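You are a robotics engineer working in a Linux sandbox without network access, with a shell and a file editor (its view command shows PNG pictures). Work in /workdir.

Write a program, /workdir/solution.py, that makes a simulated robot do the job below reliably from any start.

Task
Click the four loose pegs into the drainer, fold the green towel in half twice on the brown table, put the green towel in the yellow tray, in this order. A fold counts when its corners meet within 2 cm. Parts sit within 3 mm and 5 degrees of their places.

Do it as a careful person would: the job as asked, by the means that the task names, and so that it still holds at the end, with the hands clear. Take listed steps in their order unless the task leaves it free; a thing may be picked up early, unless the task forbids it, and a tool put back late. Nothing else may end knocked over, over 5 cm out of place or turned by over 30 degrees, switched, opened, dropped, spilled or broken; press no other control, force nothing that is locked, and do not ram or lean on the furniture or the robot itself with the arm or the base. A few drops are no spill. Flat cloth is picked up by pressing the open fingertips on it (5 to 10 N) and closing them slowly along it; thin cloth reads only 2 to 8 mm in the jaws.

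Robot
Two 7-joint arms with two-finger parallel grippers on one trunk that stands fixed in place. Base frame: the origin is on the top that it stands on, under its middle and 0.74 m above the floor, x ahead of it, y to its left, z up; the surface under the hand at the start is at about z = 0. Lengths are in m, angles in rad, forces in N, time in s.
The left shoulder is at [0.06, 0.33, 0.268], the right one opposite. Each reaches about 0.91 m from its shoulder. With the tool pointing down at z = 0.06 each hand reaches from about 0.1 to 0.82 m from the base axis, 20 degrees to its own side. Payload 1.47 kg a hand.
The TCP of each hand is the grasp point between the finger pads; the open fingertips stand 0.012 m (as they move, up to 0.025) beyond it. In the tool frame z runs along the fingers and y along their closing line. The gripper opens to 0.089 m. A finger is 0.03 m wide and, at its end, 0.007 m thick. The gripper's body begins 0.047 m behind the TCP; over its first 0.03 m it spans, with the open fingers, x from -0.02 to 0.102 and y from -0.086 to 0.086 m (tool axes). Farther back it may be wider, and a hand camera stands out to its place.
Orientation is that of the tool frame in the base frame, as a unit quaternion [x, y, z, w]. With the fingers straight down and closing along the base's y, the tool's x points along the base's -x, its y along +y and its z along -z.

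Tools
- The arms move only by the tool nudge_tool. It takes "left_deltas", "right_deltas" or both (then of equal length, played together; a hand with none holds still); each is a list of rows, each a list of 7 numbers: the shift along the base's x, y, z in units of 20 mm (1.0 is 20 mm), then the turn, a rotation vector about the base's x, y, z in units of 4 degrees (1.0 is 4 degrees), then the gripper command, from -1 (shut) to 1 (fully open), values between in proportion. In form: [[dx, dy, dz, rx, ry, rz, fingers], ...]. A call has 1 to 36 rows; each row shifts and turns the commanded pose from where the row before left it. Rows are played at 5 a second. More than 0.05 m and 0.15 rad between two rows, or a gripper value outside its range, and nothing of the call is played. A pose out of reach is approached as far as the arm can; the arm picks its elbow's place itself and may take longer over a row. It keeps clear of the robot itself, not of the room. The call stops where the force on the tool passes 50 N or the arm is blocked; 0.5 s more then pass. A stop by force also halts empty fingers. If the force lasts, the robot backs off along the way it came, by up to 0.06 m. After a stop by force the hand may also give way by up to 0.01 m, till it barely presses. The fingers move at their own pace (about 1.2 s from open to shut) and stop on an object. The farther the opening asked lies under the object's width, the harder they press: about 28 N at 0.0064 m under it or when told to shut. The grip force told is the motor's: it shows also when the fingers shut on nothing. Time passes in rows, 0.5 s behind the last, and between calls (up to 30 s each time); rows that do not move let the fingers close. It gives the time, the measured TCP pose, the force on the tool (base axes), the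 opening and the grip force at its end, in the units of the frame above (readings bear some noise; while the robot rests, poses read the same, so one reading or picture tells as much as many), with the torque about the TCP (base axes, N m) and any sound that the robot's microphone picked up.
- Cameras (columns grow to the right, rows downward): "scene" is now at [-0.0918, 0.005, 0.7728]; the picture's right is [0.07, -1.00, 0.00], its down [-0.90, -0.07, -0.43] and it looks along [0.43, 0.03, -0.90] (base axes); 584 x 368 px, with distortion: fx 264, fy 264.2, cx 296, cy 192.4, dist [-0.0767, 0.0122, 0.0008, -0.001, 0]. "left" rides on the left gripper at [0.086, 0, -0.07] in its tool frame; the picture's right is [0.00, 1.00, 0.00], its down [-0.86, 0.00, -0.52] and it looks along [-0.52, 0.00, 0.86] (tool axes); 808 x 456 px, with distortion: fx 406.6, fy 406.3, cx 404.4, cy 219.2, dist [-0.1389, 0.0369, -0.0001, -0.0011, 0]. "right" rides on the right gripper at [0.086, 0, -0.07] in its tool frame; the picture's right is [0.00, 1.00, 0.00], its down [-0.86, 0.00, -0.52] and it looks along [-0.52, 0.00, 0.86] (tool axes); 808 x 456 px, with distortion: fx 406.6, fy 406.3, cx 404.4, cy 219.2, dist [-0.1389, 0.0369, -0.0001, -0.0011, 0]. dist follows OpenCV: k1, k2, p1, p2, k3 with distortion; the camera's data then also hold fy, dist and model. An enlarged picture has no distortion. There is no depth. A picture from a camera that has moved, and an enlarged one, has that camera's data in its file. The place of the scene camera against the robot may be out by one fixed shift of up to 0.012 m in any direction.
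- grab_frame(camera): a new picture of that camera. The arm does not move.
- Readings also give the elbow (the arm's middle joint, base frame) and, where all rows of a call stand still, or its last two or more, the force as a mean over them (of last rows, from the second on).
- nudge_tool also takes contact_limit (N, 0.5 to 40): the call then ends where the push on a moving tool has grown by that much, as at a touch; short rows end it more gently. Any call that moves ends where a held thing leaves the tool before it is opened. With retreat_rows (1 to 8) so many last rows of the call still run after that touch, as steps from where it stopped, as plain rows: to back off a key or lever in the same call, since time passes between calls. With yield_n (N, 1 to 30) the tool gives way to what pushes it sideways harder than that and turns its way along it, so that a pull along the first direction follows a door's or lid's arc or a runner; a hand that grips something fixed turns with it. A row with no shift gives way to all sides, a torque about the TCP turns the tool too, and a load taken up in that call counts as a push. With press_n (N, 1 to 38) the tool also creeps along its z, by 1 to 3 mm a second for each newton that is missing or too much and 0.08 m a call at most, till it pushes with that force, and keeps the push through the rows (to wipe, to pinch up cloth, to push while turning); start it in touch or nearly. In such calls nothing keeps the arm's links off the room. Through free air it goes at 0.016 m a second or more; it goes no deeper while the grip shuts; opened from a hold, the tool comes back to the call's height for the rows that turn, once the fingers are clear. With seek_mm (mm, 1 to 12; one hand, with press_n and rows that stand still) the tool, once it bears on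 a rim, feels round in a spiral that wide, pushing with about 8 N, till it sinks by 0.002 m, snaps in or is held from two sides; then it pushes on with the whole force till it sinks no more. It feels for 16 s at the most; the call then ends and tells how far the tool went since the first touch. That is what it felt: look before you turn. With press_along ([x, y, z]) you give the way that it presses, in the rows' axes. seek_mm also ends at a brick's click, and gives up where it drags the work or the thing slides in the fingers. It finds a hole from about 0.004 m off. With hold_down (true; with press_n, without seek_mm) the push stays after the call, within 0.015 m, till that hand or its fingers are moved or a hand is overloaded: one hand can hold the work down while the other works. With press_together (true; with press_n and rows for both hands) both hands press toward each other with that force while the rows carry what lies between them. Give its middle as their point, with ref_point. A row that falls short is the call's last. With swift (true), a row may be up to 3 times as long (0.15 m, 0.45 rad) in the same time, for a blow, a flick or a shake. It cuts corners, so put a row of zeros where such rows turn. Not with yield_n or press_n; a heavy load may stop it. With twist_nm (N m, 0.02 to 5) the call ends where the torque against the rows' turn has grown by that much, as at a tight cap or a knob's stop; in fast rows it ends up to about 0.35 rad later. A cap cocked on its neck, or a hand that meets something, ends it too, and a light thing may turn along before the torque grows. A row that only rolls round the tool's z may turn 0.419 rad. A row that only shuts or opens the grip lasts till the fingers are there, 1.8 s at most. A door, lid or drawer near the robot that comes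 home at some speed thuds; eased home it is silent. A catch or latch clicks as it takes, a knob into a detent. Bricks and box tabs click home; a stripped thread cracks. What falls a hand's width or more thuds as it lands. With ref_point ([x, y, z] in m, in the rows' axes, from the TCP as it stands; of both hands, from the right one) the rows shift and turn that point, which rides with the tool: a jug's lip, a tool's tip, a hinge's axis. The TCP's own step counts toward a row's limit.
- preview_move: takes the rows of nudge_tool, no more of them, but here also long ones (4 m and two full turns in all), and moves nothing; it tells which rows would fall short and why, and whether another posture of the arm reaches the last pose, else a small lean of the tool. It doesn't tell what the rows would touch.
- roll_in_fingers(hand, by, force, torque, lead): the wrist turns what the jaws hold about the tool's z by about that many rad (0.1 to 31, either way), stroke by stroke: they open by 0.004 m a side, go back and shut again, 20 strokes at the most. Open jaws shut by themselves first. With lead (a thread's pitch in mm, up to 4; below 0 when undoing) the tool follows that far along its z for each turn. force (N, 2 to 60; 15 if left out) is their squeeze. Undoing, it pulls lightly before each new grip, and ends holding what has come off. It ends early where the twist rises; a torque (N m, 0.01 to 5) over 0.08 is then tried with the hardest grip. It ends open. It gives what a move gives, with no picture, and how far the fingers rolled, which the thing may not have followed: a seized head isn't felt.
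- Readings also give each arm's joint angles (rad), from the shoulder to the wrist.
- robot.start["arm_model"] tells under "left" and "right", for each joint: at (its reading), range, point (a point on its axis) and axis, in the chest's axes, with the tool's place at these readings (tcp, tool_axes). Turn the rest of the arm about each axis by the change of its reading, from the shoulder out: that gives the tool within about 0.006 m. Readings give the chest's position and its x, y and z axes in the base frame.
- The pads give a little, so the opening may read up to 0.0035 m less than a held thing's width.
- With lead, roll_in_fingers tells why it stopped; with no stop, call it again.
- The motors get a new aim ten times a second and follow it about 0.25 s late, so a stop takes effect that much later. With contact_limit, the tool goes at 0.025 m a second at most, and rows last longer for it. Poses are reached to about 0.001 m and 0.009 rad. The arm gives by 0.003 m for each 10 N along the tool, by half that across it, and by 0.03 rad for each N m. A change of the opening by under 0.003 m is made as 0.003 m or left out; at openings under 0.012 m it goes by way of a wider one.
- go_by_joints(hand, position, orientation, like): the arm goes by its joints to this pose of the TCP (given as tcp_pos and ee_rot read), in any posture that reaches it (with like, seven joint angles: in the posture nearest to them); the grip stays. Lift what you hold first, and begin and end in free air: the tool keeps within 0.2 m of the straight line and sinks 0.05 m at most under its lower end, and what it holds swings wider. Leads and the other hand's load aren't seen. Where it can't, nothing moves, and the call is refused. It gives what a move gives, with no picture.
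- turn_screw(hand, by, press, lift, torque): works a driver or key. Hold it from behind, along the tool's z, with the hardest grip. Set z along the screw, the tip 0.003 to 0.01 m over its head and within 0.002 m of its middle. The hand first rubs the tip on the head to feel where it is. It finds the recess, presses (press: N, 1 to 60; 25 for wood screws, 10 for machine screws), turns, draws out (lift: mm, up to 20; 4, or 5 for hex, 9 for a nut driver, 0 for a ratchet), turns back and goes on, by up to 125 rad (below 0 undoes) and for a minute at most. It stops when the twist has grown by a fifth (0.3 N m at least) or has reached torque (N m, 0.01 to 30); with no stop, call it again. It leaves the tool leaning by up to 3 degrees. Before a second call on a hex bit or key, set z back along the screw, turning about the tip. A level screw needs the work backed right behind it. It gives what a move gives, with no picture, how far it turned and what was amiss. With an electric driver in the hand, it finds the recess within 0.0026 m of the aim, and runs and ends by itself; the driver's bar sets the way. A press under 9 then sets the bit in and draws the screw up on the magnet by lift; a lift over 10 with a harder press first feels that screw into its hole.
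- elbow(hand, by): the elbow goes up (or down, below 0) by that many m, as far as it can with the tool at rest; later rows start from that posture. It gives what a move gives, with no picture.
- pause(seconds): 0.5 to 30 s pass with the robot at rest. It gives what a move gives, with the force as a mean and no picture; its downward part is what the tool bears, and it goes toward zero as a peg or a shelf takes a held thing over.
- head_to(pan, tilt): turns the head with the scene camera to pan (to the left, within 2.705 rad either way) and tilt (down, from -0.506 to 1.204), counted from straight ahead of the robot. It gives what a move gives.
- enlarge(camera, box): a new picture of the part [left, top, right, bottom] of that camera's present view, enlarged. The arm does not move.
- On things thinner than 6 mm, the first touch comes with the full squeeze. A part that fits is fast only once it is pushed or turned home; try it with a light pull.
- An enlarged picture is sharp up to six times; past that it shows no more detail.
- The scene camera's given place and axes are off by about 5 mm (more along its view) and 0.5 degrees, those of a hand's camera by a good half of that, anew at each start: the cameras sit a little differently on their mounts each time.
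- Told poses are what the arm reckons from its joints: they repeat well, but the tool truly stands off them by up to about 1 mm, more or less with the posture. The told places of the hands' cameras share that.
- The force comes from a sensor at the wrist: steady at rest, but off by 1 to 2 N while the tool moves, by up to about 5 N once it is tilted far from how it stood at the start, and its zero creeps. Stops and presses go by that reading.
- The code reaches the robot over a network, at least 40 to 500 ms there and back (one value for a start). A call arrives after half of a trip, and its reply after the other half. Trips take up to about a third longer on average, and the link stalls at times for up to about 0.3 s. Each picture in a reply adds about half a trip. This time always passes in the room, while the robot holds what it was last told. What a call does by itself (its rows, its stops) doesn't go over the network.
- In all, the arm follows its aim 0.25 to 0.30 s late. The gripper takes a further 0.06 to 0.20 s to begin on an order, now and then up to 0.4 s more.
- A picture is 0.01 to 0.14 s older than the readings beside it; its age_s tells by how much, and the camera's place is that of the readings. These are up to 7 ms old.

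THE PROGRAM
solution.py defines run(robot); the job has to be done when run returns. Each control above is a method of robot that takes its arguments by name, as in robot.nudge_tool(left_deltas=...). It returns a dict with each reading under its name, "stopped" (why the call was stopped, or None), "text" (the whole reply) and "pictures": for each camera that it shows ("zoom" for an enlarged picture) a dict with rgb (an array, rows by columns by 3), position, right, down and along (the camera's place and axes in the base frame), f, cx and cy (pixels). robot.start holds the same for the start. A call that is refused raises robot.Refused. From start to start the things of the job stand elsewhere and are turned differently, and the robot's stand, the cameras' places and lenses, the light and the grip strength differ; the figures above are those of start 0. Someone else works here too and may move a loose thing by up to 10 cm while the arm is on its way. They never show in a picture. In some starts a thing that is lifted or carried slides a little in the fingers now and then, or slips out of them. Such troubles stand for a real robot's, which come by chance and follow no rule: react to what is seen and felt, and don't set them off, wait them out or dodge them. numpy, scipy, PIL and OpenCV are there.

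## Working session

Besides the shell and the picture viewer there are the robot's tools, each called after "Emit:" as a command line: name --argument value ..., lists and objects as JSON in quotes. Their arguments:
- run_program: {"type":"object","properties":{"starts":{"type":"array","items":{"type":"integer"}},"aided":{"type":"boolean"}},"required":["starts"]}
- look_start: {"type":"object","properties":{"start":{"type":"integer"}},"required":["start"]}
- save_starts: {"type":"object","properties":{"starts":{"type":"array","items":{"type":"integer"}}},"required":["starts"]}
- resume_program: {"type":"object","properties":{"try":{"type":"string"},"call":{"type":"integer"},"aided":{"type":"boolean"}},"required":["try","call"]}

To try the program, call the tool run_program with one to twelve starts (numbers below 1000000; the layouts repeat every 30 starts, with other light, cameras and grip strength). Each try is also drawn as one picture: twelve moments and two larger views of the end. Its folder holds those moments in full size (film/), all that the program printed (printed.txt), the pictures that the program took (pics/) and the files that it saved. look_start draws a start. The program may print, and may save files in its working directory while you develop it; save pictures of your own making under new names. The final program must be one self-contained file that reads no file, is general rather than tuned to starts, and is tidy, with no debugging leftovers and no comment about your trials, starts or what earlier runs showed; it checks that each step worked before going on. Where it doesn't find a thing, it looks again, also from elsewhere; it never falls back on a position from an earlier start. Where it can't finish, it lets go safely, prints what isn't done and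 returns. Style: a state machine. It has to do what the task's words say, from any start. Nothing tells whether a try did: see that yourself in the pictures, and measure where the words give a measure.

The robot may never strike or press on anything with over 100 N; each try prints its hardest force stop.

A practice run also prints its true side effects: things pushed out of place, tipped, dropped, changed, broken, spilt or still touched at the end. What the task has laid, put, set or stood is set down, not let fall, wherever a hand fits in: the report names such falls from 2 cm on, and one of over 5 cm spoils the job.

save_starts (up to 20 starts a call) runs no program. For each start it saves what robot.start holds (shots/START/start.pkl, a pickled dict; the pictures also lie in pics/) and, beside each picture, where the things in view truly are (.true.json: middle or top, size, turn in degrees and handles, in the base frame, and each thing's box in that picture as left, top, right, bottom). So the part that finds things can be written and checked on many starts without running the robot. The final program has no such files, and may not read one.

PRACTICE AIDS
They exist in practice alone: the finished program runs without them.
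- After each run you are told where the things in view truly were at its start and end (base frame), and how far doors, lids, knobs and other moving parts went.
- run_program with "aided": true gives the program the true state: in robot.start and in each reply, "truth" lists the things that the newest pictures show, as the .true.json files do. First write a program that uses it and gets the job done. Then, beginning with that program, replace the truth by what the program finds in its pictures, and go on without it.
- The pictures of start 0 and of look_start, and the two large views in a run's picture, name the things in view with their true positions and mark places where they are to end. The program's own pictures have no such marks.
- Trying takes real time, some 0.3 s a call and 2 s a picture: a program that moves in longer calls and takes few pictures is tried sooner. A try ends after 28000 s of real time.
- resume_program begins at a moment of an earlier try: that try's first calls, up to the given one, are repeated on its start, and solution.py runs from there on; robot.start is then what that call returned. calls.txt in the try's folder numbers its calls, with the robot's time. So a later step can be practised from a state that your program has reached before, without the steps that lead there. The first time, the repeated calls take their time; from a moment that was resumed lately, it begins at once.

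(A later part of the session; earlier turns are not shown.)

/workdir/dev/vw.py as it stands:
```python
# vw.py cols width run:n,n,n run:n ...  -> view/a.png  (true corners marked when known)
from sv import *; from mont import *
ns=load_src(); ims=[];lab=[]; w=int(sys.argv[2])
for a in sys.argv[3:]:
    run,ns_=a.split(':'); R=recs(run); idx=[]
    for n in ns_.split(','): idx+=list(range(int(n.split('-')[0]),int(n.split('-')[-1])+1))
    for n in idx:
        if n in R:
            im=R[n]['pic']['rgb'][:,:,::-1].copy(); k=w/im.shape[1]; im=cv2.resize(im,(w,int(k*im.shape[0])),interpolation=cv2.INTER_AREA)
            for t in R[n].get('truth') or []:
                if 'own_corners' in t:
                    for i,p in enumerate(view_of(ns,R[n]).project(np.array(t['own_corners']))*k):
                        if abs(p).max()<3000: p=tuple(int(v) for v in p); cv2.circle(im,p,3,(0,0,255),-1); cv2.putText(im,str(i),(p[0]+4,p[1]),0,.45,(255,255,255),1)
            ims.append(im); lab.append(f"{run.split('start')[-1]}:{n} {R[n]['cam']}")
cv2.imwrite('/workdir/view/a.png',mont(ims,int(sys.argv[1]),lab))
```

View /workdir/view/a.png

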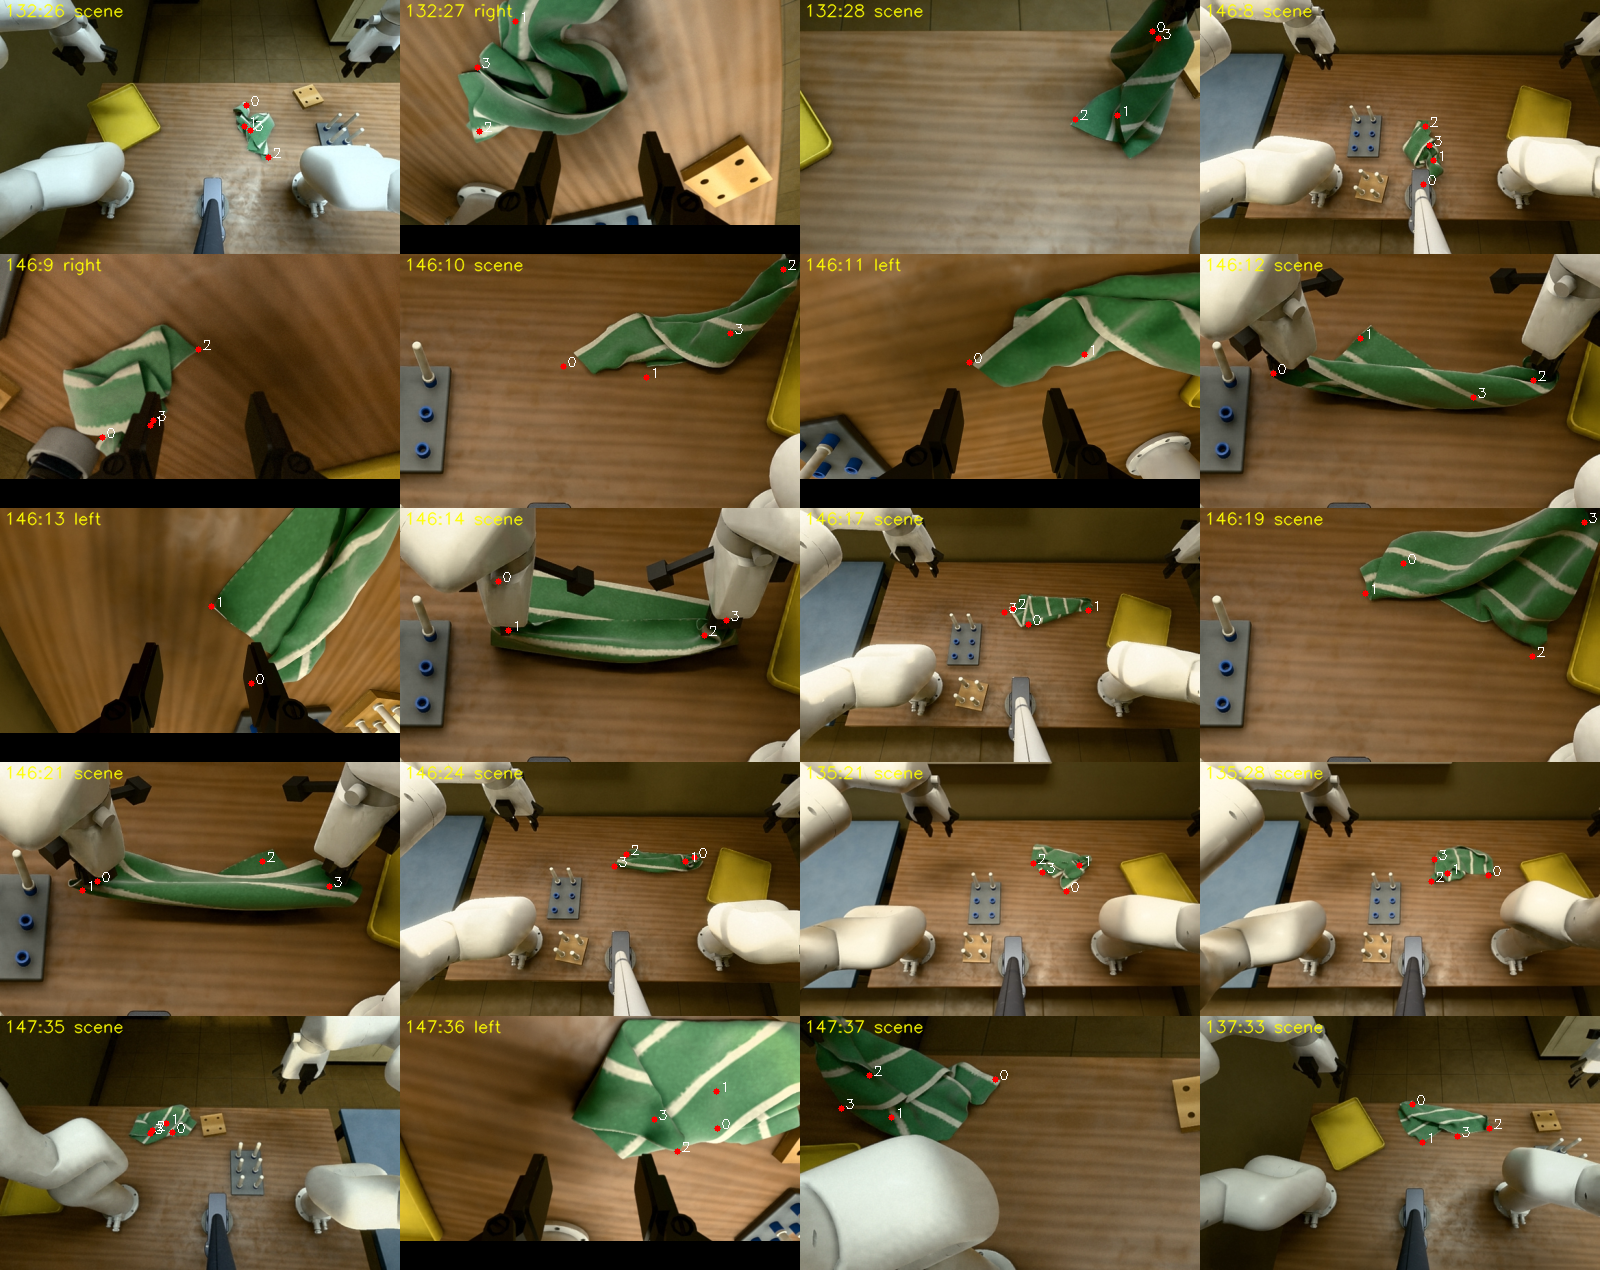

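```bash
cd /workdir/dev; python vw.py 5 320 029_start120:52,55-58 029_start125:23,26,27,36,48-51 029_start128:42,45,46 029_start135:35,38-41 029_start145:45,48-51 029_start137:57 029_start129:40,48 029_start121:34
```

```text
(no output)
```

View /workdir/view/a.png

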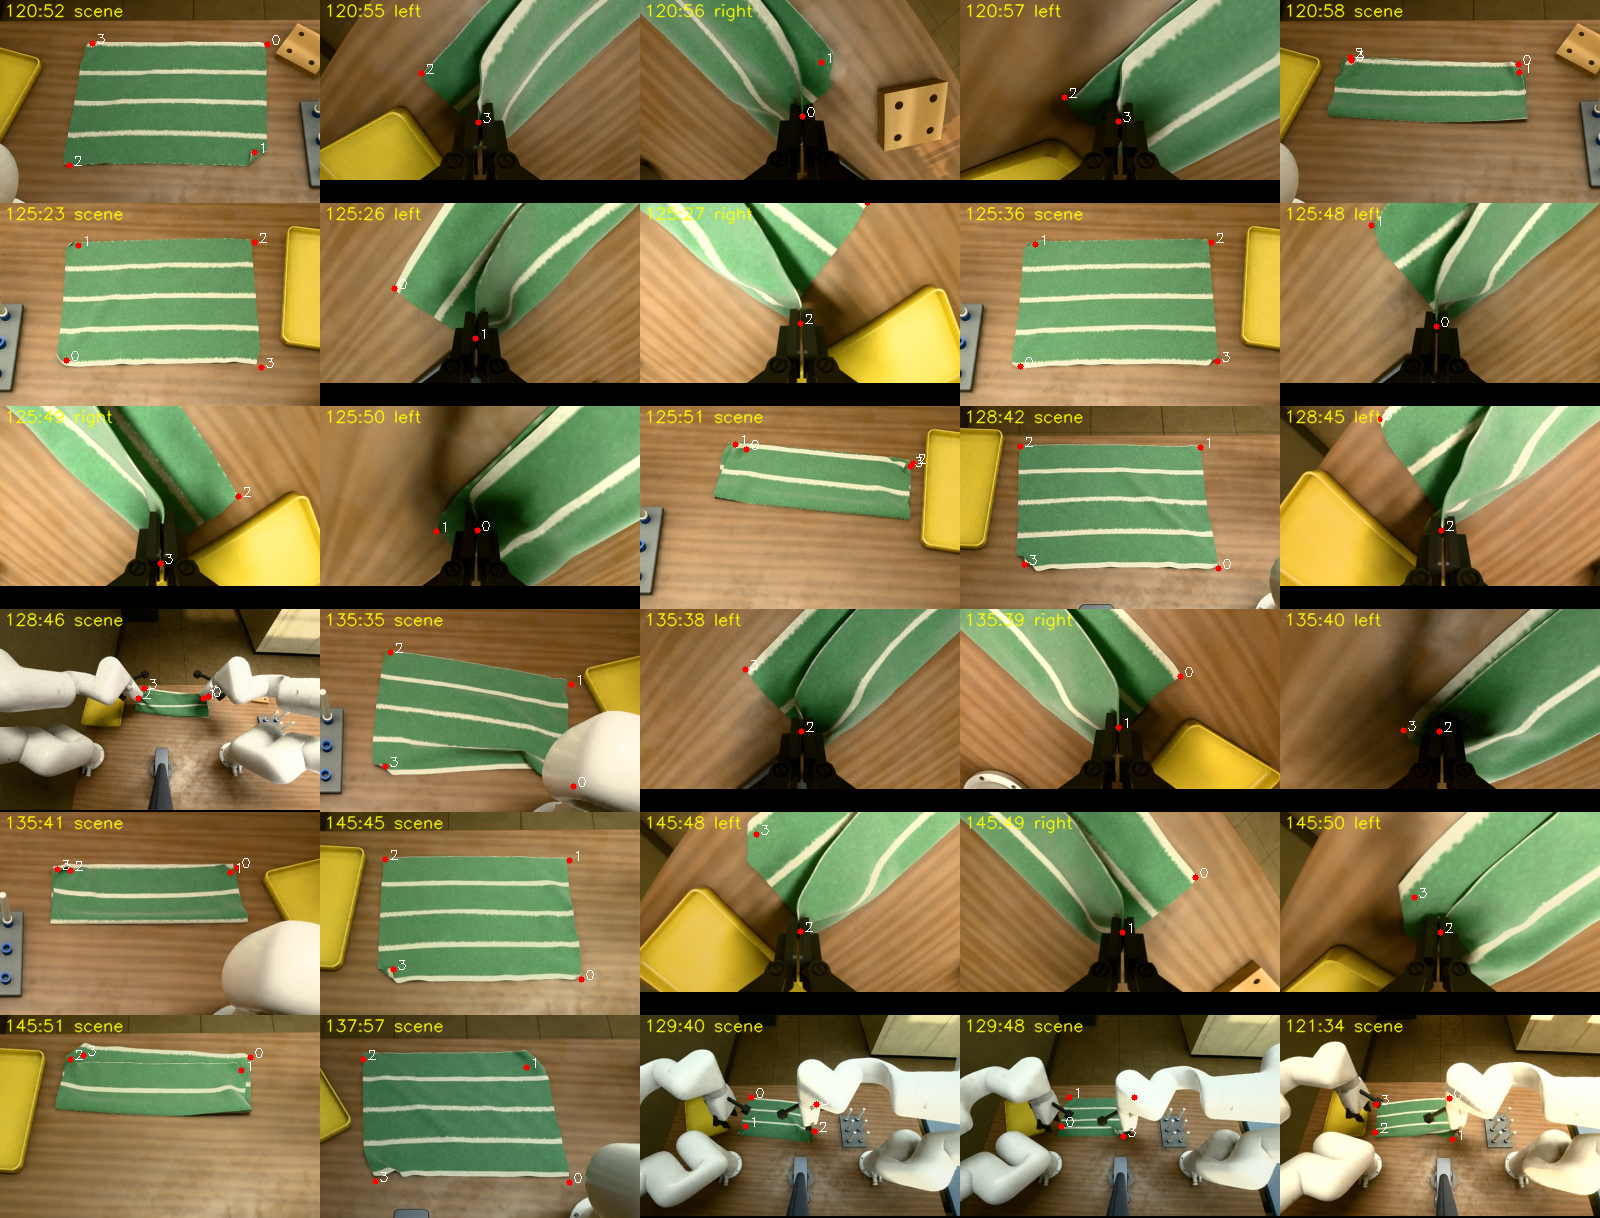

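```bash
cd /workdir; cat > dev/folds.py <<'E'
# folds.py RUN : true corners through the folding stages (mm)
import re,glob,sys,numpy as np,itertools
def spread(C): return max(np.linalg.norm(a-b) for a,b in itertools.combinations(C,2))
for f in sorted(glob.glob(f'/workdir/runs/{sys.argv[1]}_*/log.txt')):
    L=open(f).read().split('\n'); name=f.split('start')[1][:-8]; st=''
    for i,l in enumerate(L):
        p=l.split()
        if len(p)<4: continue
        if p[3]=='state': st=p[4]; k=0
        if p[3]=='TRUTH' and st in('take_edge','fold_once','fold_twice','carry') and 'SETBACK' not in L[i-1]:
            C=np.array(eval(p[4]))*1000; k+=1
            a=lambda v:'('+' '.join(f'{x:.0f}' for x in v)+')'
            if st=='take_edge': print(name,p[2],'flat  z',a(C[:,2]),'sides',a([np.linalg.norm((C[i]-C[(i+1)%4])[:2]) for i in range(4)]),'diag',a([np.linalg.norm((C[i]-C[i+2])[:2]) for i in range(2)]),'x',a(C[:,0]))
            elif st=='fold_once' and k==1: print(name,p[2],' lying',a(C[C[:,2].argsort()[:2]].ravel()))
            elif st=='fold_twice' and k==1: print(name,p[2],' strip 0-1',a(C[0]-C[1]),'3-2',a(C[3]-C[2]),'z',a(C[:,2]),'y',a(C[:,1]))
            elif st=='carry' and k in(1,4): print(name,p[2],' packet' if k==1 else ' tray  ',' '.join(a(c-[*C[:,:2].mean(0),0]) for c in C),f'3D {spread(C):.0f} xy {spread(C[:,:2]):.0f} top {float(p[8])*1000:.0f}')
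E
python dev/folds.py 029
```

```text
120 v52 flat  z (1 13 7 13) sides (249 337 263 361) diag (462 401) x (452 206 184 447)
120 v56  lying (385 -78 1 409 261 1)
120 v58  strip 0-1 (14 0 6) 3-2 (-18 -9 14) z (7 1 1 15) y (-77 -77 268 259)
120 v63  packet (13 12 11) (-14 -20 24) (7 0 1) (-7 6 4) 3D 44 xy 42 top 31
120 v67  tray   (4 52 16) (18 32 23) (-31 -108 13) (8 24 8) 3D 164 xy 164 top 40
125 v23 flat  z (19 13 1 1) sides (253 363 274 351) diag (452 435) x (195 448 463 189)
125 v36 flat  z (13 12 4 12) sides (263 363 265 353) diag (458 432) x (187 450 461 196)
125 v45 flat  z (1 8 16 12) sides (259 338 204 362) diag (420 418) x (450 192 238 442)
125 v49  lying (414 -218 8 459 139 10)
125 v51  strip 0-1 (-8 -23 -5) 3-2 (-17 11 13) z (5 10 4 17) y (111 134 -229 -218)
125 v56  packet (8 16 25) (7 13 32) (3 -19 5) (-17 -9 15) 3D 42 xy 35 top 32
125 v60  tray   (-2 -9 39) (8 -4 32) (-6 -4 13) (0 18 19) 3D 34 xy 27 top 39
128 v42 flat  z (11 1 1 12) sides (267 373 264 347) diag (462 432) x (167 434 435 173)
135 v35 flat  z (3 1 10 20) sides (220 370 255 339) diag (432 420) x (161 377 448 193)
135 v39  lying (424 -15 1 418 -377 9)
135 v41  strip 0-1 (9 -15 5) 3-2 (18 25 -26) z (8 3 27 1) y (-377 -362 -34 -9)
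135 v46  packet (12 -8 8) (3 7 2) (-12 -9 9) (-4 9 25) 3D 29 xy 24 top 30
135 v50  tray   (0 -5 5) (4 -1 7) (-9 7 17) (5 -2 27) 3D 23 xy 17 top 29
137 v57 flat  z (5 1 1 8) sides (251 336 268 349) diag (466 389) x (159 405 425 159)
145 v45 flat  z (14 1 1 15) sides (262 376 250 333) diag (457 416) x (178 440 443 196)
145 v49  lying (435 -204 1 438 137 1)
145 v51  strip 0-1 (34 -20 -1) 3-2 (24 -21 -21) z (1 2 22 1) y (-185 -165 180 159)
145 v56  packet (18 -68 13) (-14 14 24) (-16 38 21) (10 14 1) 3D 112 xy 111 top 51
```

```bash
cd /workdir/dev; python vw.py 5 320 029_start120:59-66 029_start125:52-59 029_start135:42-49 029_start145:52-57
```

```text
(no output)
```

View /workdir/view/a.png

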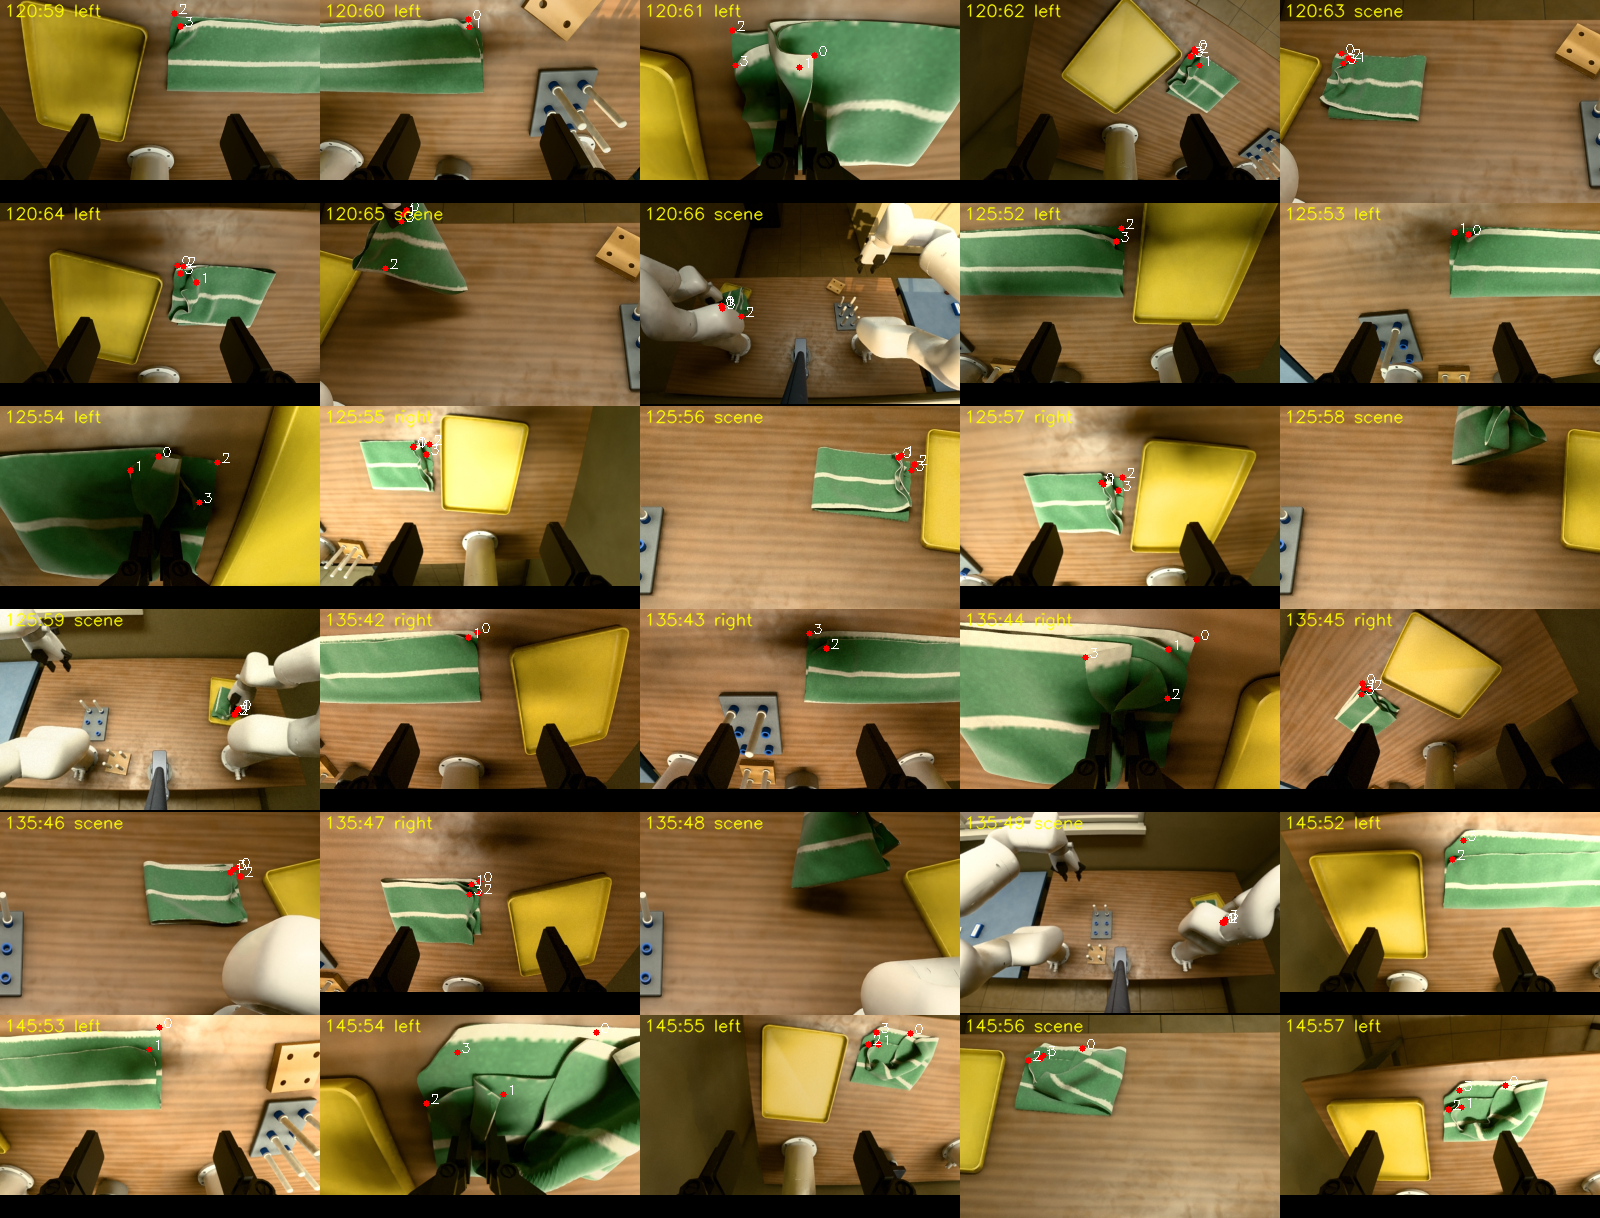

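```bash
cd /workdir; python - <<'E'
import re,glob,numpy as np
np.set_printoptions(precision=0,suppress=True,linewidth=200)
for run in ['028_start5','029_start120','029_start125','029_start135','029_start145']:
    L=[l for l in open(f'runs/{run}/log.txt')]
    i1=max(i for i,l in enumerate(L) if 'state fold_once' in l); i0=max(i for i,l in enumerate(L[:i1]) if 'state take_edge' in l)
    T=lambda l:(np.array(eval(l.split()[4]))*1000,np.array(eval(l.split('tcp ')[1].replace(' ',',')))*1000)
    flat=T([l for l in L[i0:i1] if 'TRUTH' in l][0])[0]
    pin={l.split()[4]:(np.array(eval(l.split()[-3]))*1000,l.split()[-1]) for l in L[i0:i1] if 'pinched' in l}
    tr=[T(l) for l in L[i1:] if 'TRUTH' in l][:3]
    print(run,[l.split('tips')[1].strip() for l in L[i1:] if 'tips' in l][0])
    for k,h in enumerate(('left','right')):
        c=np.linalg.norm(flat[:,:2]-pin[h][0][:2],axis=1).argmin(); lo={0:1,1:0,2:3,3:2}[c]
        rel=tr[1][1][k]
        print(' ',h,'#',c,'w',pin[h][1],'before-tcp',flat[c]-[*pin[h][0][:2],0],'held-tcp',tr[1][0][c]-[*rel[:2],0],'after-tcp',tr[2][0][c]-[*rel[:2],0],'| lower: peer',tr[0][0][lo]-[*rel[:2],0],'held',tr[1][0][lo]-[*rel[:2],0],'after',tr[2][0][lo]-[*rel[:2],0])
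E
```

```text
028_start5 ([0.473,0.16] -2.441 3.055) ([0.461,-0.216] 2.276 0.6981) 0.3274
  left # 0 w 0.0017 before-tcp [18. 20.  1.] held-tcp [ 1. -1. 10.] after-tcp [-5. 25. 14.] | lower: peer [-12.  18.   1.] held [-12.  15.   1.] after [-12.  14.   1.]
  right # 3 w 0.0024 before-tcp [ 18. -20.   1.] held-tcp [1. 0. 9.] after-tcp [ 7. -5.  2.] | lower: peer [ 13. -24.  14.] held [ 27. -29.  12.] after [ 26. -29.  13.]
029_start120 ([0.405,0.263] -2.357 1.005) ([0.403,-0.081] 2.647 8) 0.3124
  left # 3 w 0.0028 before-tcp [25. 21. 13.] held-tcp [ 7. -5. 22.] after-tcp [21. 12. 15.] | lower: peer [28. 14.  1.] held [39. 21.  1.] after [39. 21.  1.]
  right # 0 w 0.0021 before-tcp [ 26. -24.   1.] held-tcp [1. 0. 9.] after-tcp [ 19. -12.   7.] | lower: peer [  6. -13.   1.] held [ 2. -7.  1.] after [  5. -12.   1.]
029_start125 ([0.461,0.142] -2.527 6.373) ([0.414,-0.222] 2.234 1.467) 0.2995
  left # 0 w 0.002 before-tcp [24. 24.  1.] held-tcp [-1.  2.  9.] after-tcp [19. -0.  5.] | lower: peer [27. 28. 10.] held [25. 22. 11.] after [27. 23. 10.]
  right # 3 w 0.0024 before-tcp [ 20. -34.  12.] held-tcp [-15. -12.  30.] after-tcp [  6. -33.  17.] | lower: peer [ 20. -33.   8.] held [ 22. -44.   9.] after [ 23. -44.   4.]
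029_start135 ([0.422,-0.015] -2.434 1.589) ([0.42,-0.378] 2.316 1.168) 0.3151
  left # 2 w 0.0019 before-tcp [29. 19. 10.] held-tcp [ 8. -6. 21.] after-tcp [ 4.  4. 27.] | lower: peer [27. 23.  1.] held [19. 29.  2.] after [22. 29.  1.]
  right # 1 w 0.0019 before-tcp [ 18. -31.   1.] held-tcp [ 4.  2. 13.] after-tcp [16. -8.  3.] | lower: peer [ 23. -23.   9.] held [ 24. -24.   9.] after [ 25. -23.   8.]
029_start145 ([0.426,0.169] -2.038 8) ([0.433,-0.205] 2.343 1.741) 0.3239
  left # 2 w 0.0017 before-tcp [24. 21.  1.] held-tcp [ 2. -2. 13.] after-tcp [33. 37. 22.] | lower: peer [36. -6.  1.] held [32. -4.  1.] after [57. 16.  1.]
  right # 1 w 0.002 before-tcp [ 22. -27.   1.] held-tcp [-1. -1.  9.] after-tcp [13. 16.  2.] | lower: peer [ 27. -23.   1.] held [ 43. -27.   1.] after [47. -4.  1.]
```

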